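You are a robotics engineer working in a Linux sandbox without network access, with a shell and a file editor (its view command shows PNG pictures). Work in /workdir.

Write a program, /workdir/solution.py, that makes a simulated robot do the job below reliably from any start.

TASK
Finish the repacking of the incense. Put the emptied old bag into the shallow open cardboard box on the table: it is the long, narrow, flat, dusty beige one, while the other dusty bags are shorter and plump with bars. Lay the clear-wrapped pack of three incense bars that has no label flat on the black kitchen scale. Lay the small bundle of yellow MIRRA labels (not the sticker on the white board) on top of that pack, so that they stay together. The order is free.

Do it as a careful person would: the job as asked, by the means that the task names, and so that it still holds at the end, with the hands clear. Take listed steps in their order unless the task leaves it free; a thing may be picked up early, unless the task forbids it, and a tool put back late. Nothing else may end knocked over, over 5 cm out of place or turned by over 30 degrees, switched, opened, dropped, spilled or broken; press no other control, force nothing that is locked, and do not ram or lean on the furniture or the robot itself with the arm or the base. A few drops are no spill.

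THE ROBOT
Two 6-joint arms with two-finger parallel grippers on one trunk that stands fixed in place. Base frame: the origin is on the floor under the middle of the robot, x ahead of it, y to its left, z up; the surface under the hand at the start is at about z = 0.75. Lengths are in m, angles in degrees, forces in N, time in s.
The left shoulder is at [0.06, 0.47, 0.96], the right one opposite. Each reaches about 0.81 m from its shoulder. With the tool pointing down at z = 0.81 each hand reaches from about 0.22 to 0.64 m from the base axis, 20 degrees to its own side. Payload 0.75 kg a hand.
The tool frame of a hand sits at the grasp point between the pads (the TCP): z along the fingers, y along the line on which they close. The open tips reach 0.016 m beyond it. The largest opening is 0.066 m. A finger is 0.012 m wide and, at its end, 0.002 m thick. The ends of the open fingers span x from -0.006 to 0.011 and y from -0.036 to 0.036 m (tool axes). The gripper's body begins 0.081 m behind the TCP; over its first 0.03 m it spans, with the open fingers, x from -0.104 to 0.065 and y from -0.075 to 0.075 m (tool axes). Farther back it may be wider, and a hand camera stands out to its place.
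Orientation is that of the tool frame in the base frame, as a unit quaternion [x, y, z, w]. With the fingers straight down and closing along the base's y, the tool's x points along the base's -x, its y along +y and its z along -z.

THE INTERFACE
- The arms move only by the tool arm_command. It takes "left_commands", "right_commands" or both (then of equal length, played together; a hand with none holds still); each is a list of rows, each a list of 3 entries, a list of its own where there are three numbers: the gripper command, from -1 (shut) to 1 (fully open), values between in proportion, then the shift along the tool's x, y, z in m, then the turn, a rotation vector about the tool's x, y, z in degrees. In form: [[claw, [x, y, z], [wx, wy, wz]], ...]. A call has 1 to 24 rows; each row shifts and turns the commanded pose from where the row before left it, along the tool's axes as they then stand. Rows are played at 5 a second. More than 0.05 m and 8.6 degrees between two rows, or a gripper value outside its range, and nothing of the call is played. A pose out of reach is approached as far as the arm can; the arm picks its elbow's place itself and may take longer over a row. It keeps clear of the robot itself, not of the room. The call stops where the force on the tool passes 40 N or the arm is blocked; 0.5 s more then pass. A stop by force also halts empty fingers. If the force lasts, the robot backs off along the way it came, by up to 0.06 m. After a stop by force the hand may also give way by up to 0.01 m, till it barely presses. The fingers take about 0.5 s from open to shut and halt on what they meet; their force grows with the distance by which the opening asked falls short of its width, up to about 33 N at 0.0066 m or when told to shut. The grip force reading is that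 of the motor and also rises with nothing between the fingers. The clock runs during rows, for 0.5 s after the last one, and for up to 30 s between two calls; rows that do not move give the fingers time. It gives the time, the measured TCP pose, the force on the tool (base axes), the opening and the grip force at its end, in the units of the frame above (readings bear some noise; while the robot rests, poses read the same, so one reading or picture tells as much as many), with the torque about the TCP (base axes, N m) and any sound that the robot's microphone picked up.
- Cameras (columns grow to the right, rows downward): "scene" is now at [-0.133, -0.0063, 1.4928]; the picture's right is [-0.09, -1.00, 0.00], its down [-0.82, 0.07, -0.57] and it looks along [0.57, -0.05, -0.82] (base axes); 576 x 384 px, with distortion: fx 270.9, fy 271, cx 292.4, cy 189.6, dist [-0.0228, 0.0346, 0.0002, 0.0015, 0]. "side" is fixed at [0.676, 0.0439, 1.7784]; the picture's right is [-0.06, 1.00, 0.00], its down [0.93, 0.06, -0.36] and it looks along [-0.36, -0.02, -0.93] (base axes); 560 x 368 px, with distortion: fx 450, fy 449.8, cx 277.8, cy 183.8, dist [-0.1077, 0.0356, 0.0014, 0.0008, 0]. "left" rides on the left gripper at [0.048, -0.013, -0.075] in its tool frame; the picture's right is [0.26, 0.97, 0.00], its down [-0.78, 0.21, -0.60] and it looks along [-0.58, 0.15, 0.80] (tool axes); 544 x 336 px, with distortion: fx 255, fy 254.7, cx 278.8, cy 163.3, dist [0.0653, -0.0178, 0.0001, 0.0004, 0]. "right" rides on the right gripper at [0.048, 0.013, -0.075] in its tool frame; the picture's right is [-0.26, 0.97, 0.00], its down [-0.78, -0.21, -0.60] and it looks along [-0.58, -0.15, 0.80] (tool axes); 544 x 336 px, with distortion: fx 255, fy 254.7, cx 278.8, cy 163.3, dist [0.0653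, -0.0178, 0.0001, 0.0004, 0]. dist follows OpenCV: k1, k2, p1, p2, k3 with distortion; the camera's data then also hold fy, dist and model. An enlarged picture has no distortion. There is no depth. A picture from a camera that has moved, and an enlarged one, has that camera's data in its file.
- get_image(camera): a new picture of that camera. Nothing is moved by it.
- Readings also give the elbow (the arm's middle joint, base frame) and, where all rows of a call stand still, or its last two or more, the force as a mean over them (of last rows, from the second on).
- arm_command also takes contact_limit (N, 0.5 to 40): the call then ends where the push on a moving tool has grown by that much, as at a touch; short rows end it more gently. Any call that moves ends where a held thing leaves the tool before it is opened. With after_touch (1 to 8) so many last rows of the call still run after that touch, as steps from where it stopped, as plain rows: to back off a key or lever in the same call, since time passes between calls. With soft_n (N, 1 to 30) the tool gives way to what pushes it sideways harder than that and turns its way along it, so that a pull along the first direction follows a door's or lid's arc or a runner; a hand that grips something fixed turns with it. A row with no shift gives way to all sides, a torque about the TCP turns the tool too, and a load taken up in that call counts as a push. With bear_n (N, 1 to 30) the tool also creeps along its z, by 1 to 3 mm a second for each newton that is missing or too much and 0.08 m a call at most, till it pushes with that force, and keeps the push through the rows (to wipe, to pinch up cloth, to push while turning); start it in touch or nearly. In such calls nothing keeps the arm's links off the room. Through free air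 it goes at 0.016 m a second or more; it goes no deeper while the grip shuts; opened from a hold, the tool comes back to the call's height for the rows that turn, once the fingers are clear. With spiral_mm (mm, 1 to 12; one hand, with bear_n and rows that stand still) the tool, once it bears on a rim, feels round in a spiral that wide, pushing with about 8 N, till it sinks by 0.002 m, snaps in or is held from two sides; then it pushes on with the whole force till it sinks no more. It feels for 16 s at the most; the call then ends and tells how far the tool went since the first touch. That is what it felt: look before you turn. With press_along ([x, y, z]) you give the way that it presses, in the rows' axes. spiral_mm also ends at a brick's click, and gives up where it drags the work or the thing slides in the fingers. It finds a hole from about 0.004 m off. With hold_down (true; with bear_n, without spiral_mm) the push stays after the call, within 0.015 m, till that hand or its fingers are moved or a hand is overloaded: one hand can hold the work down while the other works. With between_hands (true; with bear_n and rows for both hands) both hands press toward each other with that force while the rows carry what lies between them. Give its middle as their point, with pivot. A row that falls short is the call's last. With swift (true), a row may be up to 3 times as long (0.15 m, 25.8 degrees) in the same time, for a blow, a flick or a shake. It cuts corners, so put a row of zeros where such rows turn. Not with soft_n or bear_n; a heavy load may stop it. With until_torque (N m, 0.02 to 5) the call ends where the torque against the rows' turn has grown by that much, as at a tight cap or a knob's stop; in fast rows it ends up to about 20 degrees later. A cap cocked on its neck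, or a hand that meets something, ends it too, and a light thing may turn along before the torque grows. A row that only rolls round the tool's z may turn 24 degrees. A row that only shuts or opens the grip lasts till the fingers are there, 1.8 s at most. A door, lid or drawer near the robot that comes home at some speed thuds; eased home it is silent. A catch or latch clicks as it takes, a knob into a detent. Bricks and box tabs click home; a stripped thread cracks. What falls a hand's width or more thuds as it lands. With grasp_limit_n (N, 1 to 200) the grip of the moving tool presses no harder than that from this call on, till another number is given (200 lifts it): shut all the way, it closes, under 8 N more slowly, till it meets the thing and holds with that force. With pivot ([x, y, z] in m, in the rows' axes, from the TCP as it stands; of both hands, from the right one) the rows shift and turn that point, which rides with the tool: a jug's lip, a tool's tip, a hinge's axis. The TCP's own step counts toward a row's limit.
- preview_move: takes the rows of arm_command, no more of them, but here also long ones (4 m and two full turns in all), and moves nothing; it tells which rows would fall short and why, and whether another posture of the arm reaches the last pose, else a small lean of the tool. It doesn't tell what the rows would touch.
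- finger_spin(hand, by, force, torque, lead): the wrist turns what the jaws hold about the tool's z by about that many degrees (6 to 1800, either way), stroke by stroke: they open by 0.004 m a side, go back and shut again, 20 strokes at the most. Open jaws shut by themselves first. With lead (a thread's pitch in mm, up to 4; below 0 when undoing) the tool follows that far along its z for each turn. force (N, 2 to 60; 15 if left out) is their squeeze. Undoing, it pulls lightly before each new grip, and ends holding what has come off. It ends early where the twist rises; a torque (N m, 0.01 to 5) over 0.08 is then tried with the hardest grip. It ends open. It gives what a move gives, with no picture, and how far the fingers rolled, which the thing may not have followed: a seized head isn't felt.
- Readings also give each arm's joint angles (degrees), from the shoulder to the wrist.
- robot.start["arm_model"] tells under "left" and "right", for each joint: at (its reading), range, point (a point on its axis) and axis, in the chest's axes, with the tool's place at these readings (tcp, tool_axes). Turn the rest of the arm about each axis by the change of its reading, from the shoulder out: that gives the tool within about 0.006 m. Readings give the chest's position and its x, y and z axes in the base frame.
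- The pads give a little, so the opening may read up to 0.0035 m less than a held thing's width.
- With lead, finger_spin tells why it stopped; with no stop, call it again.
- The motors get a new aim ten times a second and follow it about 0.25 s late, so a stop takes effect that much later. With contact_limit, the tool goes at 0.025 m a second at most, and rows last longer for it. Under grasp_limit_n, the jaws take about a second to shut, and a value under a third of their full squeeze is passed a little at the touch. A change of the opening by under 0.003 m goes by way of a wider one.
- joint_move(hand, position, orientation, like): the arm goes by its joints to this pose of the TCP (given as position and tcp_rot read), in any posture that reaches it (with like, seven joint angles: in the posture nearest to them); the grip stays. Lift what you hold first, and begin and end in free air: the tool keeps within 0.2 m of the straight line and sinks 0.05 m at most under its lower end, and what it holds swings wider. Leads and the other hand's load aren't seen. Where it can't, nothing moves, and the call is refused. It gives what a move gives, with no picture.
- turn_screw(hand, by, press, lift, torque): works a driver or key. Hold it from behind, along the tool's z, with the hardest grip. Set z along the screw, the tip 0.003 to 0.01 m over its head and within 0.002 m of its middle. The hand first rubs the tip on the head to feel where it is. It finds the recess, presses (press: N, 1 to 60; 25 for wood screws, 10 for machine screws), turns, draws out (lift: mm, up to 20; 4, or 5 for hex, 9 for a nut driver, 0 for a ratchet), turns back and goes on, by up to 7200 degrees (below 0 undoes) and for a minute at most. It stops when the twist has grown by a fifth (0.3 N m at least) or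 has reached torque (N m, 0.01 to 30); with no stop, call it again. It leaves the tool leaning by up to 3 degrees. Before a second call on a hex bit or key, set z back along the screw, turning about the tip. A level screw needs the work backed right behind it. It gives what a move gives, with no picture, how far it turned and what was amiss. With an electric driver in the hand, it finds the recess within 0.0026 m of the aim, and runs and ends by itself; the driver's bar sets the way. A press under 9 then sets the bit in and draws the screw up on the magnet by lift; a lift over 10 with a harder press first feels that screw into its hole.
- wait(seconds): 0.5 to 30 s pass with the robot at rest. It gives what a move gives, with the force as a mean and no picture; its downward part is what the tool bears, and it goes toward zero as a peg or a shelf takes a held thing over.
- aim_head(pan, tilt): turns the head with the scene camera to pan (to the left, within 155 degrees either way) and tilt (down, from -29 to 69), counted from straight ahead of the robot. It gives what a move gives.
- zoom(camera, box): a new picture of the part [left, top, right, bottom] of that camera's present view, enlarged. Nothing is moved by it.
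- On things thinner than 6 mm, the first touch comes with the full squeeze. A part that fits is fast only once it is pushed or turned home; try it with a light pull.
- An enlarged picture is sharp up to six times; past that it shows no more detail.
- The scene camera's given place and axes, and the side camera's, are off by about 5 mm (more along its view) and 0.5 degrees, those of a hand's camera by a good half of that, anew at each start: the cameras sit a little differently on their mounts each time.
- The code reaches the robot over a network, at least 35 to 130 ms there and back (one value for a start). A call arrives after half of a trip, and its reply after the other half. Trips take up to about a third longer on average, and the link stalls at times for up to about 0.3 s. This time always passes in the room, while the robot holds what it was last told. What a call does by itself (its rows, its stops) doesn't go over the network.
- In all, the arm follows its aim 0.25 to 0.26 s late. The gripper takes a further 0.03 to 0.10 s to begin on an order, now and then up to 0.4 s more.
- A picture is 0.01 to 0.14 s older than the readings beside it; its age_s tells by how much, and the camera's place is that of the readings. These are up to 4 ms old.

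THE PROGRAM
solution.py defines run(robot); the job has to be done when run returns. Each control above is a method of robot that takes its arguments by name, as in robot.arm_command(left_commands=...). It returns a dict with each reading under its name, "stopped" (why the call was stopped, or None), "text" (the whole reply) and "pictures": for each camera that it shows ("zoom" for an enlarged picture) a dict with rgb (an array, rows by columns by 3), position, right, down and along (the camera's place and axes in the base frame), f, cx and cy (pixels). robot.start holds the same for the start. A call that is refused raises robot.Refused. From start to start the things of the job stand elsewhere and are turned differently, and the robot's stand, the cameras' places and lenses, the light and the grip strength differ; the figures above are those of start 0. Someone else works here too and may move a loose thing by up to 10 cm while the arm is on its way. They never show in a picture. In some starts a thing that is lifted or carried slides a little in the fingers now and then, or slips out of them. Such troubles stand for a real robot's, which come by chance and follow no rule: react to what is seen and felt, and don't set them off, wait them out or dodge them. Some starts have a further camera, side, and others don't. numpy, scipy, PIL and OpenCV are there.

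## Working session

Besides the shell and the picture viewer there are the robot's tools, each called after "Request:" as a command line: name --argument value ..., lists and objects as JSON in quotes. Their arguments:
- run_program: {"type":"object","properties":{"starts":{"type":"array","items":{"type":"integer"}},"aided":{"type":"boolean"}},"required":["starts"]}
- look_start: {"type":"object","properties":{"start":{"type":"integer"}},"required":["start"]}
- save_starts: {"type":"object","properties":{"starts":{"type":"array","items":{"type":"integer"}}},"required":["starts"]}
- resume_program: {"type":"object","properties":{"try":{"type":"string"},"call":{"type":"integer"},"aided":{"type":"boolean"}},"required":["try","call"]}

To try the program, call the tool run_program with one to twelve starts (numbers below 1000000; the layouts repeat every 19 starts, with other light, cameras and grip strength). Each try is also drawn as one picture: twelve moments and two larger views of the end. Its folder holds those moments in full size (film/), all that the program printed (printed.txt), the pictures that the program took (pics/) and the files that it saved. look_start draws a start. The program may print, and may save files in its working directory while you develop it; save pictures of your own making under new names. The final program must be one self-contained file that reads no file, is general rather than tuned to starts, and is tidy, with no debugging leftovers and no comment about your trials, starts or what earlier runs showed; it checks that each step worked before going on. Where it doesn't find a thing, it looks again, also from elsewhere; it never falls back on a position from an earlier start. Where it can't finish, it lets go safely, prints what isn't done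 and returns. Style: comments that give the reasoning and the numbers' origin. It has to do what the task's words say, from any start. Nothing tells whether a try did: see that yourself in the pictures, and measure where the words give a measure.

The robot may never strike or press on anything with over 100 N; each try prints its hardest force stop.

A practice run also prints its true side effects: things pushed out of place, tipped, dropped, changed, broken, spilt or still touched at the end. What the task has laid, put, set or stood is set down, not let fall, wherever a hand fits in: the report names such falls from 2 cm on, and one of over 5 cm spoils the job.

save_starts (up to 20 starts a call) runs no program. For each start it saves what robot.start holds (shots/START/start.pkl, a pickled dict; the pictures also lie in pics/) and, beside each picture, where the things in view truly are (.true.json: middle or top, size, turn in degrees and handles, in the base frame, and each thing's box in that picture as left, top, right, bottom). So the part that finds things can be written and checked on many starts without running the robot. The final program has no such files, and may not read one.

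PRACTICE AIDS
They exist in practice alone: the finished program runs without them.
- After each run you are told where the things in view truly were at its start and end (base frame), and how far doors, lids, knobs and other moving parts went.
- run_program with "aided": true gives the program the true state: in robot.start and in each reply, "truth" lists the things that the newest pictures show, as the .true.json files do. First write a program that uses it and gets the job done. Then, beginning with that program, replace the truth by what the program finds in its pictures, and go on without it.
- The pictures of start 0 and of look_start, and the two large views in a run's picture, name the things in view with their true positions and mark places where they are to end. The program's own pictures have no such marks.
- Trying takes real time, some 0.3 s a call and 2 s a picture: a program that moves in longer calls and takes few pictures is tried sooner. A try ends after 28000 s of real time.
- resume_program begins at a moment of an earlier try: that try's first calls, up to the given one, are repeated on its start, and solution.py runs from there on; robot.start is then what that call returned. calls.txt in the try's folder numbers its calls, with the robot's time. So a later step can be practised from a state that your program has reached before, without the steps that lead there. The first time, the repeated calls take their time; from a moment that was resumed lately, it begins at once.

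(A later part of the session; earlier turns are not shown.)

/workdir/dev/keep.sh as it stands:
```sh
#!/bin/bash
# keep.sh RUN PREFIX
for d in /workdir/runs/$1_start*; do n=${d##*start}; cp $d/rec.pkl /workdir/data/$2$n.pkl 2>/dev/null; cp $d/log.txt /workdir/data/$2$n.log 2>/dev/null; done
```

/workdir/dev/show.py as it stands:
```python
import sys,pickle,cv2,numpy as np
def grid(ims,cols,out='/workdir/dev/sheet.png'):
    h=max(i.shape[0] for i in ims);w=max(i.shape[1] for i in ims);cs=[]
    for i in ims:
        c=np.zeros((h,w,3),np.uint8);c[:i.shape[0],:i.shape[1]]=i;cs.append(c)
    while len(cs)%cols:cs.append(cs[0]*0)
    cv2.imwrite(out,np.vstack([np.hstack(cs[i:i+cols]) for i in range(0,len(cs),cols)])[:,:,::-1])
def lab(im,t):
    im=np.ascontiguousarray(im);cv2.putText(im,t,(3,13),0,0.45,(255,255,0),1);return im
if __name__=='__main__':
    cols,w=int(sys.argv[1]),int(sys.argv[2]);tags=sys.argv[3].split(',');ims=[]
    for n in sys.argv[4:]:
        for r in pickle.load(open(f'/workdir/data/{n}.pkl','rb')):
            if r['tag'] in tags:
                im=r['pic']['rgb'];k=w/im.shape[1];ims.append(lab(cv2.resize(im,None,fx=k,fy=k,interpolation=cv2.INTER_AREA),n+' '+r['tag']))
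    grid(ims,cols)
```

Request:
run_program --starts '[100,101,102,103,104,105,106,107,108,109,110,111]' --aided true

```text
start 100: the program ran to its end; ended at 31 s after 21 calls; force stops 0; side effects: none; picture: runs/015_start100/film.png
truly, at the start (base frame, m): empty dusty bag middle [0.504, 0.067, 0.756]; order box top [0.418, 0.226, 0.756], turned -89.0 degrees; unlabelled incense pack middle [0.36, -0.135, 0.756], turned 94.0 degrees; kitchen scale pan top [0.468, -0.3, 0.768], turned -90.0 degrees; bundle of mirra labels middle [0.626, -0.117, 0.755], turned -89.0 degrees; kitchen scale middle [0.45, -0.3, 0.759], turned -90.0 degrees; kitchen scale tare button middle [0.364, -0.355, 0.769], slid to -0.0 (shut 0.0, open 0.002); open order box middle [0.418, 0.226, 0.787], turned -89.0 degrees; label slip middle [0.479, 0.065, 0.751], its own corners [[0.455, 0.074, 0.751], [0.456, 0.053, 0.751], [0.504, 0.057, 0.751], [0.502, 0.078, 0.751]], 100% lying open; packing tape roll middle [0.387, -0.471, 0.774], turned -90.0 degrees; sealed bundle of cellophane bags middle [0.404, 0.421, 0.752], its own corners [[0.294, 0.518, 0.753], [0.261, 0.456, 0.753], [0.514, 0.325, 0.752], [0.547, 0.387, 0.753]], 100% lying open; new cellophane bag middle [0.399, 0.427, 0.755]
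truly, at the end (base frame, m): empty dusty bag middle [0.436, 0.299, 0.819]; order box top [0.409, 0.237, 0.757], turned -84.0 degrees; unlabelled incense pack middle [0.36, -0.135, 0.756], turned 94.0 degrees; kitchen scale pan top [0.468, -0.3, 0.768], turned -90.0 degrees; bundle of mirra labels middle [0.626, -0.117, 0.755], turned -89.0 degrees; label slip middle [0.369, 0.387, 0.812], its own corners [[0.364, 0.412, 0.805], [0.347, 0.401, 0.809], [0.373, 0.363, 0.819], [0.391, 0.373, 0.815]], 100% lying open; packing tape roll middle [0.387, -0.471, 0.774], turned -90.0 degrees; kitchen scale tare button middle [0.364, -0.355, 0.769], slid to -0.0 (shut 0.0, open 0.002); new cellophane bag middle [0.397, 0.434, 0.755]; sealed bundle of cellophane bags middle [0.404, 0.421, 0.752], its own corners [[0.294, 0.518, 0.753], [0.261, 0.456, 0.753], [0.514, 0.325, 0.752], [0.547, 0.387, 0.753]], 100% lying open; crumpled empty bag middle [0.398, 0.553, 0.762]; crumpled empty bag middle [0.458, 0.483, 0.756]; kitchen scale middle [0.45, -0.3, 0.759], turned -90.0 degrees; open order box middle [0.409, 0.236, 0.788], turned -84.0 degrees; mobile phone middle [0.525, -0.565, 0.754], turned -82.0 degrees; new cellophane bag middle [0.438, -0.675, 0.75]
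truly, parts that move: kitchen scale tare button slides from 0 (shut) to 2 (open) mm: -0 at the start, -0 to -0 on the way, -0 at the end
[0, 0.012, 0.028, 0.93, 0.165]

start 101: the program ran to its end; ended at 27 s after 21 calls; force stops 0; side effects: none; picture: runs/015_start101/film.png
truly, at the start (base frame, m): empty dusty bag middle [0.504, 0.066, 0.756]; order box top [0.418, 0.226, 0.756], turned -89.0 degrees; unlabelled incense pack middle [0.384, -0.078, 0.756], turned 66.0 degrees; kitchen scale pan top [0.468, -0.3, 0.768], turned -90.0 degrees; bundle of mirra labels middle [0.561, -0.073, 0.755], turned -55.0 degrees; open order box middle [0.418, 0.226, 0.787], turned -89.0 degrees; label slip middle [0.479, 0.065, 0.751], its own corners [[0.455, 0.074, 0.751], [0.456, 0.053, 0.751], [0.504, 0.057, 0.751], [0.502, 0.077, 0.751]], 100% lying open; kitchen scale tare button middle [0.364, -0.355, 0.769], slid to -0.0 (shut 0.0, open 0.002); kitchen scale middle [0.45, -0.3, 0.759], turned -90.0 degrees; sealed bundle of cellophane bags middle [0.404, 0.421, 0.752], its own corners [[0.294, 0.518, 0.753], [0.262, 0.456, 0.753], [0.514, 0.324, 0.752], [0.547, 0.387, 0.753]], 100% lying open; new cellophane bag middle [0.399, 0.427, 0.755]; crumpled empty bag middle [0.459, 0.482, 0.757]; packing tape roll middle [0.387, -0.471, 0.774], turned -90.0 degrees; dark brown glass tumbler middle [0.66, 0.375, 0.825], turned -90.0 degrees; pino incense bar middle [0.69, 0.055, 0.756], turned -82.0 degrees
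truly, at the end (base frame, m): empty dusty bag middle [0.43, 0.318, 0.807]; order box top [0.413, 0.228, 0.756], turned -87.0 degrees; unlabelled incense pack middle [0.384, -0.078, 0.756], turned 66.0 degrees; kitchen scale pan top [0.468, -0.3, 0.768], turned -90.0 degrees; bundle of mirra labels middle [0.561, -0.073, 0.755], turned -55.0 degrees; label slip middle [0.375, 0.382, 0.774], its own corners [[0.375, 0.402, 0.757], [0.356, 0.393, 0.76], [0.376, 0.363, 0.792], [0.395, 0.372, 0.789]], 90% lying open; packing tape roll middle [0.387, -0.471, 0.774], turned -90.0 degrees; kitchen scale tare button middle [0.364, -0.355, 0.769], slid to -0.0 (shut 0.0, open 0.002); new cellophane bag middle [0.399, 0.427, 0.755]; sealed bundle of cellophane bags middle [0.404, 0.421, 0.752], its own corners [[0.294, 0.518, 0.753], [0.262, 0.456, 0.753], [0.514, 0.325, 0.752], [0.547, 0.386, 0.753]], 100% lying open; crumpled empty bag middle [0.398, 0.552, 0.762]; crumpled empty bag middle [0.459, 0.482, 0.757]; kitchen scale middle [0.45, -0.3, 0.759], turned -90.0 degrees; open order box middle [0.413, 0.228, 0.787], turned -87.0 degrees; mobile phone middle [0.525, -0.565, 0.754], turned -82.0 degrees; new cellophane bag middle [0.438, -0.675, 0.75]
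truly, parts that move: kitchen scale tare button slides from 0 (shut) to 2 (open) mm: -0 at the start, -0 to -0 on the way, -0 at the end
[0, 0.012, 0.04, 0.94, 0.165]

start 102: the program ran to its end; ended at 26 s after 21 calls; force stops 0; side effects: none; picture: runs/015_start102/film.png
truly, at the start (base frame, m): empty dusty bag middle [0.504, 0.066, 0.756]; order box top [0.418, 0.226, 0.756], turned -89.0 degrees; unlabelled incense pack middle [0.403, -0.077, 0.756], turned -54.0 degrees; kitchen scale pan top [0.468, -0.3, 0.768], turned -90.0 degrees; bundle of mirra labels middle [0.545, -0.071, 0.755], turned 111.0 degrees; open order box middle [0.418, 0.226, 0.787], turned -89.0 degrees; kitchen scale tare button middle [0.364, -0.355, 0.769], slid to -0.0 (shut 0.0, open 0.002); kitchen scale middle [0.45, -0.3, 0.759], turned -90.0 degrees; label slip middle [0.479, 0.065, 0.751], its own corners [[0.455, 0.074, 0.751], [0.456, 0.053, 0.751], [0.504, 0.057, 0.751], [0.502, 0.077, 0.751]], 100% lying open; packing tape roll middle [0.387, -0.471, 0.774], turned -90.0 degrees; sealed bundle of cellophane bags middle [0.404, 0.421, 0.752], its own corners [[0.294, 0.518, 0.753], [0.262, 0.456, 0.753], [0.514, 0.324, 0.752], [0.547, 0.387, 0.753]], 100% lying open; new cellophane bag middle [0.399, 0.427, 0.755]
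truly, at the end (base frame, m): empty dusty bag middle [0.5, 0.091, 0.759]; order box top [0.415, 0.232, 0.757], turned -87.0 degrees; unlabelled incense pack middle [0.403, -0.077, 0.756], turned -54.0 degrees; kitchen scale pan top [0.468, -0.3, 0.768], turned -90.0 degrees; bundle of mirra labels middle [0.545, -0.071, 0.755], turned 111.0 degrees; packing tape roll middle [0.387, -0.471, 0.774], turned -90.0 degrees; kitchen scale tare button middle [0.364, -0.355, 0.769], slid to -0.0 (shut 0.0, open 0.002); new cellophane bag middle [0.398, 0.429, 0.755]; sealed bundle of cellophane bags middle [0.404, 0.421, 0.752], its own corners [[0.294, 0.518, 0.753], [0.262, 0.456, 0.753], [0.514, 0.325, 0.752], [0.547, 0.387, 0.753]], 100% lying open; crumpled empty bag middle [0.398, 0.552, 0.762]; crumpled empty bag middle [0.459, 0.482, 0.757]; kitchen scale middle [0.45, -0.3, 0.759], turned -90.0 degrees; open order box middle [0.415, 0.231, 0.787], turned -87.0 degrees; mobile phone middle [0.525, -0.565, 0.754], turned -82.0 degrees; new cellophane bag middle [0.438, -0.675, 0.75]; dark brown glass tumbler middle [0.66, 0.375, 0.825], turned -90.0 degrees
truly, parts that move: kitchen scale tare button slides from 0 (shut) to 2 (open) mm: -0 at the start, -0 to -0 on the way, -0 at the end
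[0.004, 0.012, 0.028, 0.92, 0.165]

start 103: the program ran to its end; ended at 29 s after 21 calls; force stops 0; side effects: none; picture: runs/015_start103/film.png
truly, at the start (base frame, m): empty dusty bag middle [0.504, 0.116, 0.756]; order box top [0.418, 0.276, 0.756], turned -89.0 degrees; unlabelled incense pack middle [0.417, -0.047, 0.756], turned 97.0 degrees; kitchen scale pan top [0.468, -0.25, 0.768], turned -90.0 degrees; bundle of mirra labels middle [0.46, 0.035, 0.755], turned -143.0 degrees; kitchen scale middle [0.45, -0.25, 0.759], turned -90.0 degrees; kitchen scale tare button middle [0.364, -0.305, 0.769], slid to -0.0 (shut 0.0, open 0.002); open order box middle [0.418, 0.276, 0.787], turned -89.0 degrees; label slip middle [0.479, 0.115, 0.751], its own corners [[0.455, 0.124, 0.751], [0.456, 0.103, 0.751], [0.504, 0.107, 0.751], [0.502, 0.127, 0.751]], 100% lying open; packing tape roll middle [0.387, -0.421, 0.774], turned -90.0 degrees; sealed bundle of cellophane bags middle [0.404, 0.471, 0.752], its own corners [[0.294, 0.568, 0.753], [0.262, 0.506, 0.753], [0.514, 0.374, 0.752], [0.547, 0.437, 0.753]], 100% lying open; new cellophane bag middle [0.399, 0.477, 0.755]; mobile phone middle [0.525, -0.515, 0.754], turned -82.0 degrees; wide copal incense bar middle [0.743, -0.174, 0.756], turned -83.0 degrees; pino incense bar middle [0.691, 0.105, 0.756], turned -82.0 degrees
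truly, at the end (base frame, m): empty dusty bag middle [0.421, 0.334, 0.788]; order box top [0.417, 0.276, 0.757], turned -89.0 degrees; unlabelled incense pack middle [0.417, -0.047, 0.756], turned 97.0 degrees; kitchen scale pan top [0.468, -0.25, 0.768], turned -90.0 degrees; bundle of mirra labels middle [0.46, 0.035, 0.755], turned -143.0 degrees; packing tape roll middle [0.387, -0.421, 0.774], turned -90.0 degrees; label slip middle [0.364, 0.347, 0.764], its own corners [[0.34, 0.357, 0.759], [0.34, 0.336, 0.759], [0.387, 0.337, 0.769], [0.387, 0.358, 0.77]], 100% lying open; new cellophane bag middle [0.399, 0.477, 0.755]; sealed bundle of cellophane bags middle [0.404, 0.471, 0.752], its own corners [[0.294, 0.568, 0.753], [0.262, 0.506, 0.753], [0.514, 0.375, 0.752], [0.547, 0.437, 0.753]], 100% lying open; kitchen scale tare button middle [0.364, -0.305, 0.769], slid to -0.0 (shut 0.0, open 0.002); crumpled empty bag middle [0.398, 0.602, 0.762]; crumpled empty bag middle [0.459, 0.532, 0.757]; open order box middle [0.417, 0.276, 0.788], turned -89.0 degrees; new cellophane bag middle [0.438, -0.625, 0.75]; mobile phone middle [0.525, -0.515, 0.754], turned -82.0 degrees; kitchen scale middle [0.45, -0.25, 0.759], turned -90.0 degrees
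truly, parts that move: kitchen scale tare button slides from 0 (shut) to 2 (open) mm: -0 at the start, -0 to -0 on the way, -0 at the end
[10, 0.012, 0.04, 0.93, 0.165]

start 104: the program ran to its end; ended at 22 s after 21 calls; force stops 0; side effects: none; picture: runs/015_start104/film.png
truly, at the start (base frame, m): empty dusty bag middle [0.504, 0.067, 0.756]; order box top [0.418, 0.226, 0.756], turned -89.0 degrees; unlabelled incense pack middle [0.375, -0.096, 0.756], turned -2.0 degrees; kitchen scale pan top [0.468, -0.3, 0.768], turned -90.0 degrees; bundle of mirra labels middle [0.622, -0.085, 0.755], turned -9.0 degrees; open order box middle [0.418, 0.226, 0.787], turned -89.0 degrees; label slip middle [0.479, 0.065, 0.751], its own corners [[0.455, 0.074, 0.751], [0.456, 0.053, 0.751], [0.504, 0.057, 0.751], [0.502, 0.078, 0.751]], 100% lying open; kitchen scale tare button middle [0.364, -0.355, 0.769], slid to -0.0 (shut 0.0, open 0.002); kitchen scale middle [0.45, -0.3, 0.759], turned -90.0 degrees; packing tape roll middle [0.387, -0.471, 0.774], turned -90.0 degrees; sealed bundle of cellophane bags middle [0.404, 0.421, 0.752], its own corners [[0.294, 0.518, 0.753], [0.261, 0.456, 0.753], [0.514, 0.325, 0.752], [0.547, 0.387, 0.753]], 100% lying open; new cellophane bag middle [0.399, 0.427, 0.755]
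truly, at the end (base frame, m): empty dusty bag middle [0.433, 0.283, 0.797]; order box top [0.417, 0.226, 0.756], turned -89.0 degrees; unlabelled incense pack middle [0.375, -0.096, 0.756], turned -2.0 degrees; kitchen scale pan top [0.468, -0.3, 0.768], turned -90.0 degrees; bundle of mirra labels middle [0.622, -0.085, 0.755], turned -9.0 degrees; packing tape roll middle [0.387, -0.471, 0.774], turned -90.0 degrees; kitchen scale tare button middle [0.364, -0.355, 0.769], slid to -0.0 (shut 0.0, open 0.002); new cellophane bag middle [0.399, 0.427, 0.755]; sealed bundle of cellophane bags middle [0.404, 0.421, 0.752], its own corners [[0.294, 0.518, 0.753], [0.261, 0.456, 0.753], [0.514, 0.325, 0.752], [0.547, 0.387, 0.753]], 100% lying open; crumpled empty bag middle [0.398, 0.553, 0.762]; label slip middle [0.378, 0.297, 0.765], its own corners [[0.356, 0.312, 0.763], [0.353, 0.291, 0.759], [0.399, 0.283, 0.768], [0.402, 0.303, 0.772]], 100% lying open; crumpled empty bag middle [0.459, 0.482, 0.757]; kitchen scale middle [0.45, -0.3, 0.759], turned -90.0 degrees; open order box middle [0.417, 0.226, 0.787], turned -89.0 degrees; mobile phone middle [0.525, -0.565, 0.754], turned -82.0 degrees; new cellophane bag middle [0.438, -0.675, 0.75]
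truly, parts that move: kitchen scale tare button slides from 0 (shut) to 2 (open) mm: -0 at the start, -0 to -0 on the way, -0 at the end
[0, 0.025, 0.028, 0.94, 0.165]

start 105: the program ran to its end; ended at 22 s after 21 calls; force stops 0; side effects: none; picture: runs/015_start105/film.png
truly, at the start (base frame, m): empty dusty bag middle [0.504, 0.066, 0.756]; order box top [0.418, 0.226, 0.756], turned -89.0 degrees; unlabelled incense pack middle [0.394, -0.082, 0.756], turned -29.0 degrees; kitchen scale pan top [0.468, -0.3, 0.768], turned -90.0 degrees; bundle of mirra labels middle [0.544, -0.059, 0.755], turned -165.0 degrees; kitchen scale middle [0.45, -0.3, 0.759], turned -90.0 degrees; open order box middle [0.418, 0.226, 0.787], turned -89.0 degrees; kitchen scale tare button middle [0.364, -0.355, 0.769], slid to -0.0 (shut 0.0, open 0.002); label slip middle [0.479, 0.065, 0.751], its own corners [[0.455, 0.074, 0.751], [0.456, 0.053, 0.751], [0.504, 0.057, 0.751], [0.502, 0.077, 0.751]], 100% lying open; packing tape roll middle [0.387, -0.471, 0.774], turned -90.0 degrees; sealed bundle of cellophane bags middle [0.404, 0.421, 0.752], its own corners [[0.294, 0.518, 0.753], [0.262, 0.456, 0.753], [0.514, 0.324, 0.752], [0.547, 0.387, 0.753]], 100% lying open; new cellophane bag middle [0.399, 0.427, 0.755]; wide copal incense bar middle [0.743, -0.224, 0.756], turned -83.0 degrees; crumpled empty bag middle [0.459, 0.482, 0.757]
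truly, at the end (base frame, m): empty dusty bag middle [0.396, 0.24, 0.811]; order box top [0.393, 0.253, 0.757], turned -77.0 degrees; unlabelled incense pack middle [0.394, -0.082, 0.756], turned -29.0 degrees; kitchen scale pan top [0.468, -0.3, 0.768], turned -90.0 degrees; bundle of mirra labels middle [0.544, -0.059, 0.755], turned -165.0 degrees; packing tape roll middle [0.387, -0.471, 0.774], turned -90.0 degrees; kitchen scale tare button middle [0.364, -0.355, 0.769], slid to -0.0 (shut 0.0, open 0.002); new cellophane bag middle [0.388, 0.439, 0.755]; sealed bundle of cellophane bags middle [0.404, 0.421, 0.752], its own corners [[0.294, 0.518, 0.753], [0.262, 0.456, 0.753], [0.514, 0.325, 0.752], [0.547, 0.387, 0.753]], 100% lying open; crumpled empty bag middle [0.398, 0.552, 0.762]; crumpled empty bag middle [0.453, 0.484, 0.756]; label slip middle [0.315, 0.276, 0.767], its own corners [[0.295, 0.291, 0.761], [0.291, 0.271, 0.76], [0.335, 0.26, 0.773], [0.34, 0.281, 0.774]], 100% lying open; open order box middle [0.394, 0.252, 0.788], turned -77.0 degrees; kitchen scale middle [0.45, -0.3, 0.759], turned -90.0 degrees; mobile phone middle [0.525, -0.565, 0.754], turned -82.0 degrees; new cellophane bag middle [0.438, -0.675, 0.75]
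truly, parts that move: kitchen scale tare button slides from 0 (shut) to 2 (open) mm: -0 at the start, -0 to -0 on the way, -0 at the end
[0, 0.025, 0.04, 0.92, 0.165]

start 106: the program ran to its end; ended at 23 s after 21 calls; force stops 0; side effects: none; picture: runs/015_start106/film.png
truly, at the start (base frame, m): empty dusty bag middle [0.504, 0.066, 0.756]; order box top [0.418, 0.226, 0.756], turned -89.0 degrees; unlabelled incense pack middle [0.404, -0.146, 0.756], turned 92.0 degrees; kitchen scale pan top [0.468, -0.3, 0.768], turned -90.0 degrees; bundle of mirra labels middle [0.457, -0.076, 0.755], turned 95.0 degrees; kitchen scale middle [0.45, -0.3, 0.759], turned -90.0 degrees; kitchen scale tare button middle [0.364, -0.355, 0.769], slid to -0.0 (shut 0.0, open 0.002); open order box middle [0.418, 0.226, 0.787], turned -89.0 degrees; label slip middle [0.479, 0.065, 0.751], its own corners [[0.455, 0.074, 0.751], [0.456, 0.053, 0.751], [0.504, 0.057, 0.751], [0.502, 0.077, 0.751]], 100% lying open; packing tape roll middle [0.387, -0.471, 0.774], turned -90.0 degrees; wide copal incense bar middle [0.743, -0.224, 0.756], turned -83.0 degrees; sealed bundle of cellophane bags middle [0.404, 0.421, 0.752], its own corners [[0.294, 0.518, 0.753], [0.262, 0.456, 0.753], [0.514, 0.324, 0.752], [0.547, 0.387, 0.753]], 100% lying open
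truly, at the end (base frame, m): empty dusty bag middle [0.504, 0.067, 0.758]; order box top [0.418, 0.226, 0.756], turned -89.0 degrees; unlabelled incense pack middle [0.404, -0.146, 0.756], turned 92.0 degrees; kitchen scale pan top [0.468, -0.3, 0.768], turned -90.0 degrees; bundle of mirra labels middle [0.457, -0.076, 0.755], turned 95.0 degrees; packing tape roll middle [0.387, -0.471, 0.774], turned -90.0 degrees; kitchen scale tare button middle [0.364, -0.355, 0.769], slid to -0.0 (shut 0.0, open 0.002); new cellophane bag middle [0.399, 0.427, 0.755]; sealed bundle of cellophane bags middle [0.404, 0.421, 0.752], its own corners [[0.294, 0.518, 0.753], [0.262, 0.456, 0.753], [0.514, 0.324, 0.752], [0.547, 0.387, 0.753]], 100% lying open; crumpled empty bag middle [0.398, 0.552, 0.762]; crumpled empty bag middle [0.459, 0.482, 0.757]; kitchen scale middle [0.45, -0.3, 0.759], turned -90.0 degrees; open order box middle [0.418, 0.226, 0.787], turned -89.0 degrees; mobile phone middle [0.525, -0.565, 0.754], turned -82.0 degrees; new cellophane bag middle [0.438, -0.675, 0.75]; dark brown glass tumbler middle [0.66, 0.375, 0.825], turned -90.0 degrees
truly, parts that move: kitchen scale tare button slides from 0 (shut) to 2 (open) mm: -0 at the start, -0 to -0 on the way, -0 at the end
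[0.004, 0.025, 0.028, 0.93, 0.145]

start 107: the program ran to its end; ended at 25 s after 21 calls; force stops 0; side effects: none; picture: runs/015_start107/film.png
truly, at the start (base frame, m): empty dusty bag middle [0.554, 0.217, 0.756]; order box top [0.468, 0.376, 0.756], turned -89.0 degrees; unlabelled incense pack middle [0.379, 0.015, 0.756], turned 69.0 degrees; kitchen scale pan top [0.518, -0.15, 0.768], turned -90.0 degrees; bundle of mirra labels middle [0.617, 0.122, 0.755], turned -101.0 degrees; open order box middle [0.468, 0.376, 0.787], turned -89.0 degrees; label slip middle [0.529, 0.215, 0.751], its own corners [[0.505, 0.224, 0.751], [0.506, 0.203, 0.751], [0.554, 0.207, 0.751], [0.552, 0.228, 0.751]], 100% lying open; kitchen scale tare button middle [0.414, -0.205, 0.769], slid to -0.0 (shut 0.0, open 0.002); kitchen scale middle [0.5, -0.15, 0.759], turned -90.0 degrees; packing tape roll middle [0.437, -0.321, 0.774], turned -90.0 degrees
truly, at the end (base frame, m): empty dusty bag middle [0.482, 0.409, 0.797]; order box top [0.468, 0.376, 0.757], turned -89.0 degrees; unlabelled incense pack middle [0.379, 0.015, 0.756], turned 69.0 degrees; kitchen scale pan top [0.518, -0.15, 0.768], turned -90.0 degrees; bundle of mirra labels middle [0.617, 0.122, 0.755], turned -101.0 degrees; label slip middle [0.449, 0.412, 0.776], its own corners [[0.427, 0.417, 0.762], [0.429, 0.398, 0.77], [0.471, 0.408, 0.79], [0.47, 0.427, 0.782]], 97% lying open; open order box middle [0.468, 0.375, 0.788], turned -89.0 degrees; packing tape roll middle [0.437, -0.321, 0.774], turned -90.0 degrees; new cellophane bag middle [0.449, 0.577, 0.755]; sealed bundle of cellophane bags middle [0.454, 0.571, 0.752], its own corners [[0.344, 0.668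, 0.753], [0.311, 0.606, 0.753], [0.564, 0.475, 0.752], [0.597, 0.537, 0.753]], 100% lying open; new cellophane bag middle [0.488, -0.525, 0.75]; new cellophane bag middle [0.488, -0.605, 0.75]; kitchen scale tare button middle [0.414, -0.205, 0.769], slid to -0.0 (shut 0.0, open 0.002); crumpled empty bag middle [0.509, 0.632, 0.757]; mobile phone middle [0.575, -0.415, 0.754], turned -82.0 degrees; dusty pino bag middle [0.613, 0.332, 0.809]
truly, parts that move: kitchen scale tare button slides from 0 (shut) to 2 (open) mm: -0 at the start, -0 to -0 on the way, -0 at the end
[10, 0.025, 0.04, 0.94, 0.145]

start 108: the program ran to its end; ended at 27 s after 21 calls; force stops 0; side effects: none; picture: runs/015_start108/film.png
truly, at the start (base frame, m): empty dusty bag middle [0.504, 0.066, 0.756]; order box top [0.418, 0.226, 0.756], turned -89.0 degrees; unlabelled incense pack middle [0.361, -0.134, 0.756], turned -84.0 degrees; kitchen scale pan top [0.468, -0.3, 0.768], turned -90.0 degrees; bundle of mirra labels middle [0.59, -0.117, 0.755], turned -73.0 degrees; open order box middle [0.418, 0.226, 0.787], turned -89.0 degrees; label slip middle [0.479, 0.065, 0.751], its own corners [[0.455, 0.074, 0.751], [0.456, 0.053, 0.751], [0.504, 0.057, 0.751], [0.502, 0.077, 0.751]], 100% lying open; kitchen scale tare button middle [0.364, -0.355, 0.769], slid to -0.0 (shut 0.0, open 0.002); kitchen scale middle [0.45, -0.3, 0.759], turned -90.0 degrees; packing tape roll middle [0.387, -0.471, 0.774], turned -90.0 degrees; sealed bundle of cellophane bags middle [0.404, 0.421, 0.752], its own corners [[0.294, 0.518, 0.753], [0.262, 0.456, 0.753], [0.514, 0.324, 0.752], [0.547, 0.387, 0.753]], 100% lying open; new cellophane bag middle [0.399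, 0.427, 0.755]
truly, at the end (base frame, m): empty dusty bag middle [0.426, 0.27, 0.807]; order box top [0.395, 0.25, 0.757], turned -78.0 degrees; unlabelled incense pack middle [0.361, -0.134, 0.756], turned -84.0 degrees; kitchen scale pan top [0.468, -0.3, 0.768], turned -90.0 degrees; bundle of mirra labels middle [0.59, -0.117, 0.755], turned -73.0 degrees; packing tape roll middle [0.387, -0.471, 0.774], turned -90.0 degrees; kitchen scale tare button middle [0.364, -0.355, 0.769], slid to -0.0 (shut 0.0, open 0.002); new cellophane bag middle [0.398, 0.441, 0.755]; label slip middle [0.341, 0.317, 0.768], its own corners [[0.328, 0.338, 0.76], [0.316, 0.32, 0.76], [0.354, 0.296, 0.777], [0.365, 0.313, 0.776]], 100% lying open; sealed bundle of cellophane bags middle [0.404, 0.421, 0.752], its own corners [[0.294, 0.518, 0.753], [0.262, 0.456, 0.753], [0.514, 0.325, 0.752], [0.547, 0.387, 0.753]], 100% lying open; crumpled empty bag middle [0.398, 0.552, 0.762]; crumpled empty bag middle [0.456, 0.484, 0.756]; open order box middle [0.395, 0.249, 0.788], turned -78.0 degrees; kitchen scale middle [0.45, -0.3, 0.759], turned -90.0 degrees; mobile phone middle [0.525, -0.565, 0.754], turned -82.0 degrees; new cellophane bag middle [0.438, -0.675, 0.75]
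truly, parts that move: kitchen scale tare button slides from 0 (shut) to 2 (open) mm: -0 at the start, -0 to -0 on the way, -0 at the end
[0, 0.012, 0.028, 0.92, 0.145]

start 109: the program ran to its end; ended at 27 s after 21 calls; force stops 0; side effects: none; picture: runs/015_start109/film.png
truly, at the start (base frame, m): empty dusty bag middle [0.504, 0.066, 0.756]; order box top [0.418, 0.226, 0.756], turned -89.0 degrees; unlabelled incense pack middle [0.45, -0.063, 0.756], turned 171.0 degrees; kitchen scale pan top [0.468, -0.3, 0.768], turned -90.0 degrees; bundle of mirra labels middle [0.584, -0.116, 0.755], turned 140.0 degrees; open order box middle [0.418, 0.226, 0.787], turned -89.0 degrees; label slip middle [0.479, 0.065, 0.751], its own corners [[0.455, 0.074, 0.751], [0.456, 0.053, 0.751], [0.504, 0.057, 0.751], [0.502, 0.077, 0.751]], 100% lying open; kitchen scale middle [0.45, -0.3, 0.759], turned -90.0 degrees; kitchen scale tare button middle [0.364, -0.355, 0.769], slid to -0.0 (shut 0.0, open 0.002); sealed bundle of cellophane bags middle [0.404, 0.421, 0.752], its own corners [[0.294, 0.518, 0.753], [0.262, 0.456, 0.753], [0.514, 0.324, 0.752], [0.547, 0.387, 0.753]], 100% lying open; new cellophane bag middle [0.399, 0.427, 0.755]; packing tape roll middle [0.387, -0.471, 0.774], turned -90.0 degrees; pino incense bar middle [0.69, 0.055, 0.756], turned -82.0 degrees; pino incense bar middle [0.695, 0.039, 0.756], turned -82.0 degrees; dusty pino bag middle [0.705, 0.049, 0.757]
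truly, at the end (base frame, m): empty dusty bag middle [0.421, 0.266, 0.798]; order box top [0.412, 0.227, 0.756], turned -88.0 degrees; unlabelled incense pack middle [0.45, -0.063, 0.756], turned 171.0 degrees; kitchen scale pan top [0.468, -0.3, 0.768], turned -90.0 degrees; bundle of mirra labels middle [0.584, -0.116, 0.755], turned 140.0 degrees; packing tape roll middle [0.387, -0.471, 0.774], turned -90.0 degrees; kitchen scale tare button middle [0.364, -0.355, 0.769], slid to -0.0 (shut 0.0, open 0.002); new cellophane bag middle [0.399, 0.427, 0.755]; sealed bundle of cellophane bags middle [0.404, 0.421, 0.752], its own corners [[0.294, 0.518, 0.753], [0.262, 0.456, 0.753], [0.514, 0.325, 0.752], [0.547, 0.386, 0.753]], 100% lying open; crumpled empty bag middle [0.398, 0.552, 0.762]; label slip middle [0.321, 0.281, 0.764], its own corners [[0.3, 0.296, 0.762], [0.296, 0.276, 0.765], [0.343, 0.266, 0.767], [0.347, 0.287, 0.763]], 100% lying open; crumpled empty bag middle [0.459, 0.482, 0.757]; kitchen scale middle [0.45, -0.3, 0.759], turned -90.0 degrees; open order box middle [0.412, 0.227, 0.787], turned -88.0 degrees; mobile phone middle [0.525, -0.565, 0.754], turned -82.0 degrees; new cellophane bag middle [0.438, -0.675, 0.75]
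truly, parts that move: kitchen scale tare button slides from 0 (shut) to 2 (open) mm: -0 at the start, -0 to -0 on the way, -0 at the end
[0, 0.012, 0.04, 0.93, 0.145]

start 110: the program ran to its end; ended at 29 s after 21 calls; force stops 0; side effects: none; picture: runs/015_start110/film.png
truly, at the start (base frame, m): empty dusty bag middle [0.554, 0.117, 0.756]; order box top [0.456, 0.272, 0.756], turned -92.0 degrees; unlabelled incense pack middle [0.454, -0.057, 0.756], turned -38.0 degrees; kitchen scale pan top [0.518, -0.25, 0.768], turned -90.0 degrees; bundle of mirra labels middle [0.638, -0.105, 0.755], turned -2.0 degrees; open order box middle [0.456, 0.272, 0.787], turned -92.0 degrees; kitchen scale tare button middle [0.414, -0.305, 0.769], slid to -0.0 (shut 0.0, open 0.002); label slip middle [0.529, 0.115, 0.751], its own corners [[0.505, 0.124, 0.751], [0.506, 0.103, 0.751], [0.554, 0.107, 0.751], [0.552, 0.128, 0.751]], 100% lying open; kitchen scale middle [0.5, -0.25, 0.759], turned -90.0 degrees; packing tape roll middle [0.437, -0.421, 0.774], turned -90.0 degrees; sealed bundle of cellophane bags middle [0.454, 0.471, 0.752], its own corners [[0.344, 0.568, 0.753], [0.311, 0.506, 0.753], [0.564, 0.375, 0.752], [0.597, 0.437, 0.753]], 100% lying open; new cellophane bag middle [0.449, 0.477, 0.755]; crumpled empty bag middle [0.509, 0.532, 0.757]; pino incense bar middle [0.74, 0.105, 0.756], turned -82.0 degrees
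truly, at the end (base frame, m): empty dusty bag middle [0.554, 0.123, 0.757]; order box top [0.455, 0.274, 0.756], turned -92.0 degrees; unlabelled incense pack middle [0.454, -0.057, 0.756], turned -38.0 degrees; kitchen scale pan top [0.518, -0.25, 0.768], turned -90.0 degrees; bundle of mirra labels middle [0.638, -0.105, 0.755], turned -2.0 degrees; packing tape roll middle [0.437, -0.421, 0.774], turned -90.0 degrees; new cellophane bag middle [0.449, 0.477, 0.755]; kitchen scale tare button middle [0.414, -0.305, 0.769], slid to -0.0 (shut 0.0, open 0.002); sealed bundle of cellophane bags middle [0.454, 0.471, 0.752], its own corners [[0.344, 0.568, 0.753], [0.311, 0.506, 0.753], [0.564, 0.375, 0.752], [0.597, 0.437, 0.753]], 100% lying open; crumpled empty bag middle [0.448, 0.603, 0.762]; open order box middle [0.455, 0.274, 0.787], turned -92.0 degrees; crumpled empty bag middle [0.509, 0.532, 0.757]; new cellophane bag middle [0.488, -0.625, 0.75]; kitchen scale middle [0.5, -0.25, 0.759], turned -90.0 degrees; mobile phone middle [0.575, -0.515, 0.754], turned -82.0 degrees
truly, parts that move: kitchen scale tare button slides from 0 (shut) to 2 (open) mm: -0 at the start, -0 to -0 on the way, -0 at the end
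[0.004, 0.012, 0.028, 0.94, 0.145]

start 111: the program ran to its end; ended at 42 s after 36 calls; force stops 20, the hardest at 40 N; side effects: none; picture: runs/015_start111/film.png
truly, at the start (base frame, m): empty dusty bag middle [0.554, 0.067, 0.756]; order box top [0.468, 0.226, 0.756], turned -89.0 degrees; unlabelled incense pack middle [0.438, -0.093, 0.756], turned -106.0 degrees; kitchen scale pan top [0.518, -0.3, 0.768], turned -90.0 degrees; bundle of mirra labels middle [0.63, -0.118, 0.755], turned -166.0 degrees; open order box middle [0.468, 0.226, 0.787], turned -89.0 degrees; label slip middle [0.529, 0.065, 0.751], its own corners [[0.505, 0.074, 0.751], [0.506, 0.053, 0.751], [0.554, 0.057, 0.751], [0.552, 0.078, 0.751]], 100% lying open; kitchen scale tare button middle [0.414, -0.355, 0.769], slid to -0.0 (shut 0.0, open 0.002); kitchen scale middle [0.5, -0.3, 0.759], turned -90.0 degrees; sealed bundle of cellophane bags middle [0.454, 0.421, 0.752], its own corners [[0.344, 0.518, 0.753], [0.311, 0.456, 0.753], [0.564, 0.325, 0.752], [0.597, 0.387, 0.753]], 100% lying open; new cellophane bag middle [0.449, 0.427, 0.755]
truly, at the end (base frame, m): empty dusty bag middle [0.533, 0.073, 0.758]; order box top [0.464, 0.249, 0.757], turned -86.0 degrees; unlabelled incense pack middle [0.438, -0.093, 0.756], turned -106.0 degrees; kitchen scale pan top [0.518, -0.3, 0.768], turned -90.0 degrees; bundle of mirra labels middle [0.63, -0.118, 0.755], turned -166.0 degrees; packing tape roll middle [0.437, -0.471, 0.774], turned -90.0 degrees; kitchen scale tare button middle [0.414, -0.355, 0.769], slid to -0.0 (shut 0.0, open 0.002); new cellophane bag middle [0.443, 0.439, 0.755]; sealed bundle of cellophane bags middle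 [0.454, 0.422, 0.752], its own corners [[0.344, 0.518, 0.753], [0.311, 0.456, 0.753], [0.564, 0.325, 0.752], [0.597, 0.387, 0.753]], 100% lying open; crumpled empty bag middle [0.448, 0.553, 0.762]; crumpled empty bag middle [0.503, 0.483, 0.757]; open order box middle [0.464, 0.249, 0.788], turned -86.0 degrees; kitchen scale middle [0.5, -0.3, 0.759], turned -90.0 degrees; new cellophane bag middle [0.488, -0.675, 0.75]; mobile phone middle [0.575, -0.565, 0.754], turned -82.0 degrees
truly, parts that move: kitchen scale tare button slides from 0 (shut) to 2 (open) mm: -0 at the start, -0 to -0 on the way, -0 at the end
, 0.92, 0.145] stopped in row 5 (left hand): the force on the tool passed its limit at 40 N (the readings
W 0 [10, 0.012, 0.04, 0.92, 0.145] stopped in row 3 (left hand): the force on the tool passed its limit at 40 N (the readings
W 0 [10, 0.012, 0.04, 0.92, 0.145] stopped in row 6 (left hand): the force on the tool passed its limit at 40 N (the readings
W 0 [10, 0.012, 0.04, 0.92, 0.145] stopped in row 3 (left hand): the force on the tool passed its limit at 40 N (the readings
W 1 [10, 0.012, 0.04, 0.92, 0.145] stopped in row 3 (left hand): the force on the tool passed its limit at 40 N (the readings
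W 1 [10, 0.012, 0.04, 0.92, 0.145] stopped in row 3 (left hand): the force on the tool passed its limit at 40 N (the readings
W 1 [10, 0.012, 0.04, 0.92, 0.145] stopped in row 3 (left hand): the force on the tool passed its limit at 40 N (the readings
W 1 [10, 0.012, 0.04, 0.92, 0.145] stopped in row 3 (left hand): the force on the tool passed its limit at 40 N (the readings
W 2 [10, 0.012, 0.04, 0.92, 0.145] stopped in row 3 (left hand): the force on the tool passed its limit at 40 N (the readings
W 2 [10, 0.012, 0.04, 0.92, 0.145] stopped in row 2 (left hand): the force on the tool passed its limit at 40 N (the readings
W 2 [10, 0.012, 0.04, 0.92, 0.145] stopped in row 2 (left hand): the force on the tool passed its limit at 40 N (the readings
W 2 [10, 0.012, 0.04, 0.92, 0.145] stopped in row 3 (left hand): the force on the tool passed its limit at 40 N (the readings
W 3 [10, 0.012, 0.04, 0.92, 0.145] stopped in row 3 (left hand): the force on the tool passed its limit at 40 N (the readings
W 3 [10, 0.012, 0.04, 0.92, 0.145] stopped in row 3 (left hand): the force on the tool passed its limit at 40 N (the readings
W 3 [10, 0.012, 0.04, 0.92, 0.145] stopped in row 3 (left hand): the force on the tool passed its limit at 40 N (the readings
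W 3 [10, 0.012, 0.04, 0.92, 0.145] stopped in row 3 (left hand): the force on the tool passed its limit at 40 N (the readings
W 4 [10, 0.012, 0.04, 0.92, 0.145] stopped in row 3 (left hand): the force on the tool passed its limit at 40 N (the readings
W 4 [10, 0.012, 0.04, 0.92, 0.145] stopped in row 3 (left hand): the force on the tool passed its limit at 40 N (the readings
W 4 [10, 0.012, 0.04, 0.92, 0.145] stopped in row 2 (left hand): the force on the tool passed its limit at 40 N (the readings
W 4 [10, 0.012, 0.04, 0.92, 0.145] stopped in row 3 (left hand): the force on the tool passed its limit at 40 N (the readings
```

```bash
cd /workdir; dev/keep.sh 015 c; python dev/show.py 4 430 "watch end" c100 c101 c102 c103 c104 c105 c106 c107 c108 c109 c110 c111; cp dev/sheet.png dev/s1.png; python dev/show.py 4 430 "shut bag" c100 c101 c102 c103 c104 c105 c106 c107 c108 c109 c110 c111; for n in c111 c100 c104; do sed -n '/^bag/,$p' data/$n.log | grep -E "^l t=|pino bag|landed" | cut -c1-170 | head -14; done
```

```text
l t=7.0 p=[0.5831 0.0681 0.8136] err=[-2.4 -1.3  4.2] h=5 a=35 F=[-18.8, 18.5, 3.9] gap=0.0518 gf=0.0 
l t=8.7 p=[0.5849 0.0651 0.7718] err=[-0.6 -4.3  0.4] h=5 a=35 F=[-6.2, 5.2, 3.3] gap=0.0518 gf=0.3 
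   landed 2.4
l t=12.8 p=[0.5852 0.0675 0.7719] err=[-0.3 -1.9  0.5] h=5 a=35 F=[-13.4, 14.8, 2.7] gap=0.0019 gf=10.0 
l t=14.5 p=[0.5853 0.0695 0.7721] err=[-13.6  -1.2 -87.2] h=5 a=41 F=[0.7, -2.3, 1.2] gap=0.0019 gf=9.6 stopped in row 5 (left hand): the force on the tool passed its lim
l t=15.7 p=[0.5848 0.0699 0.7722] err=[-14.1  -0.8 -87.1] h=5 a=41 F=[-14.3, 15.1, 0.8] gap=0.0019 gf=10.4 stopped in row 3 (left hand): the force on the tool passed its 
l t=17.4 p=[0.5854 0.0739 0.7774] err=[-13.5   3.2 -81.9] h=5 a=41 F=[-13.9, 13.9, 2.4] gap=0.0019 gf=10.4 stopped in row 6 (left hand): the force on the tool passed its 
l t=18.5 p=[0.5843 0.0743 0.7764] err=[-14.6   3.6 -82.9] h=5 a=41 F=[-7.6, 8.8, 0.1] gap=0.0019 gf=10.6 stopped in row 3 (left hand): the force on the tool passed its li
l t=19.6 p=[0.5821 0.0748 0.7759] err=[  22.8  -10.6 -163.2] h=-10 a=24 F=[-9.8, 9.0, 1.3] gap=0.0019 gf=10.2 stopped in row 3 (left hand): the force on the tool passed i
l t=20.7 p=[0.5801 0.0759 0.7741] err=[  20.8   -9.5 -165. ] h=-10 a=24 F=[-15.5, 16.2, 2.5] gap=0.0019 gf=10.5 stopped in row 3 (left hand): the force on the tool passed
l t=21.8 p=[0.5775 0.076  0.7731] err=[  18.2   -9.4 -166. ] h=-10 a=24 F=[-10.4, 11.6, 1.2] gap=0.0019 gf=10.3 stopped in row 3 (left hand): the force on the tool passed
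l t=22.9 p=[0.5746 0.077  0.7725] err=[  15.3   -8.4 -166.6] h=-10 a=24 F=[-13.7, 15.7, 2.4] gap=0.0019 gf=10.5 stopped in row 3 (left hand): the force on the tool passed
     W1 dusty pino bag [0.741, 0.052, 0.757] [[0.846, 0.033, 0.752], [0.841, 0.089, 0.752], [0.634, 0.063, 0.756], [0.64, 0.025, 0.756]] 0.768
l t=24.1 p=[0.5737 0.0779 0.7722] err=[  26.5 -189.8 -163.8] h=-40 a=0 F=[-2.1, 1.2, -0.2] gap=0.0019 gf=10.1 stopped in row 3 (left hand): the force on the tool passed i
l t=6.5 p=[0.5266 0.0677 0.8133] err=[-2.  -1.   4.9] h=5 a=16 F=[-22.3, 21.2, 1.3] gap=0.0521 gf=0.1 
l t=8.1 p=[0.5286 0.0658 0.77  ] err=[-0.  -2.9 -0.4] h=5 a=16 F=[-8.1, 7.5, 0.4] gap=0.0526 gf=0.4 
   landed 1.6
l t=13.7 p=[0.5278 0.0663 0.7692] err=[-0.8 -2.4 -1.2] h=5 a=16 F=[14.7, -15.6, 1.0] gap=0.0019 gf=5.6 
l t=15.9 p=[0.5373 0.0738 0.8334] err=[ -4.6   3.8 -25.6] h=5 a=22 F=[-2.1, 2.9, -8.4] gap=0.0019 gf=5.8 
l t=18.4 p=[0.5103 0.084  0.9291] err=[ -1.8  -0.9 -19.1] h=-10 a=14 F=[-4.8, 5.1, -8.7] gap=0.0019 gf=5.6 
     W1 dusty pino bag [0.605, 0.067, 0.797] [[0.699, 0.08, 0.756], [0.521, 0.082, 0.842], [0.514, 0.058, 0.829], [0.693, 0.034, 0.753]] 0.865
l t=22.4 p=[0.4973 0.2837 0.9329] err=[  0.5  -4.  -13.1] h=-40 a=0 F=[20.5, -9.8, -1.1] gap=0.0019 gf=6.0 
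     W2 dusty pino bag [0.538, 0.156, 0.834] [[0.605, 0.099, 0.783], [0.507, 0.239, 0.882], [0.472, 0.213, 0.875], [0.571, 0.073, 0.781]] 0.892
l t=23.8 p=[0.4629 0.271  0.9263] err=[ 0.8 -1.1 -9.7] h=-40 a=0 F=[20.0, -9.7, 0.3] gap=0.0019 gf=5.8 
     W3 dusty pino bag [0.535, 0.156, 0.833] [[0.606, 0.105, 0.783], [0.489, 0.232, 0.877], [0.463, 0.198, 0.871], [0.573, 0.075, 0.785]] 0.887
l t=26.8 p=[0.4459 0.2774 0.8104] err=[ 4.  -4.4  9.4] h=-40 a=0 F=[3.7, -1.7, 6.1] gap=0.0019 gf=5.4 
     W4 dusty pino bag [0.534, 0.158, 0.821] [[0.612, 0.106, 0.791], [0.481, 0.235, 0.813], [0.456, 0.197, 0.823], [0.582, 0.074, 0.8]] 0.849
l t=30.7 p=[0.301  0.4478 1.0723] err=[ 1.  -2.2 -7.7] h=0 a=0 F=[0.1, -0.4, -9.4] gap=0.0655 gf=0.0 
l t=6.7 p=[0.5272 0.0663 0.813 ] err=[-1.4 -2.4  4.6] h=5 a=16 F=[-18.9, 16.8, 2.4] gap=0.0518 gf=0.0 
l t=8.3 p=[0.5297 0.0642 0.7698] err=[ 1.1 -4.5 -0.6] h=5 a=16 F=[14.2, -14.3, 0.4] gap=0.0518 gf=0.0 
   landed 1.4
l t=9.8 p=[0.5283 0.0661 0.7681] err=[-0.3 -2.6 -2.3] h=5 a=16 F=[10.6, -10.4, 0.3] gap=0.0016 gf=33.7 
l t=11.3 p=[0.5375 0.0727 0.8334] err=[ -4.4   2.7 -25.6] h=5 a=22 F=[1.5, -1.8, -8.5] gap=0.0016 gf=33.3 
l t=12.9 p=[0.5106 0.0845 0.935 ] err=[ -1.2  -0.4 -23.3] h=-10 a=15 F=[1.8, -2.0, -7.4] gap=0.0016 gf=32.9 
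     W1 dusty pino bag [0.604, 0.065, 0.799] [[0.698, 0.08, 0.756], [0.518, 0.076, 0.84], [0.514, 0.055, 0.833], [0.697, 0.041, 0.756]] 0.869
l t=15.4 p=[0.4975 0.2836 0.9425] err=[  0.7  -4.1 -13.5] h=-40 a=0 F=[18.5, -8.4, -1.3] gap=0.0016 gf=32.7 
     W2 dusty pino bag [0.59, 0.228, 0.807] [[0.677, 0.236, 0.754], [0.523, 0.263, 0.871], [0.505, 0.227, 0.852], [0.671, 0.194, 0.753]] 0.879
l t=16.6 p=[0.4629 0.2722 0.9353] err=[  0.8   0.1 -10.7] h=-40 a=0 F=[17.6, -8.7, -0.9] gap=0.0016 gf=33.6 
     W3 dusty pino bag [0.578, 0.247, 0.808] [[0.665, 0.248, 0.754], [0.653, 0.288, 0.751], [0.501, 0.254, 0.87], [0.504, 0.213, 0.855]] 0.878
l t=18.5 p=[0.4444 0.2782 0.8095] err=[ 2.5 -3.6  8.5] h=-40 a=0 F=[2.3, -1.2, 5.4] gap=0.0016 gf=33.2 
     W4 dusty pino bag [0.592, 0.244, 0.815] [[0.69, 0.23, 0.789], [0.684, 0.272, 0.784], [0.496, 0.259, 0.824], [0.505, 0.221, 0.833]] 0.849
l t=21.6 p=[0.3007 0.4484 1.0695] err=[  0.7  -1.6 -10.5] h=0 a=0 F=[2.5, -1.2, -7.2] gap=0.0657 gf=0.2 
```

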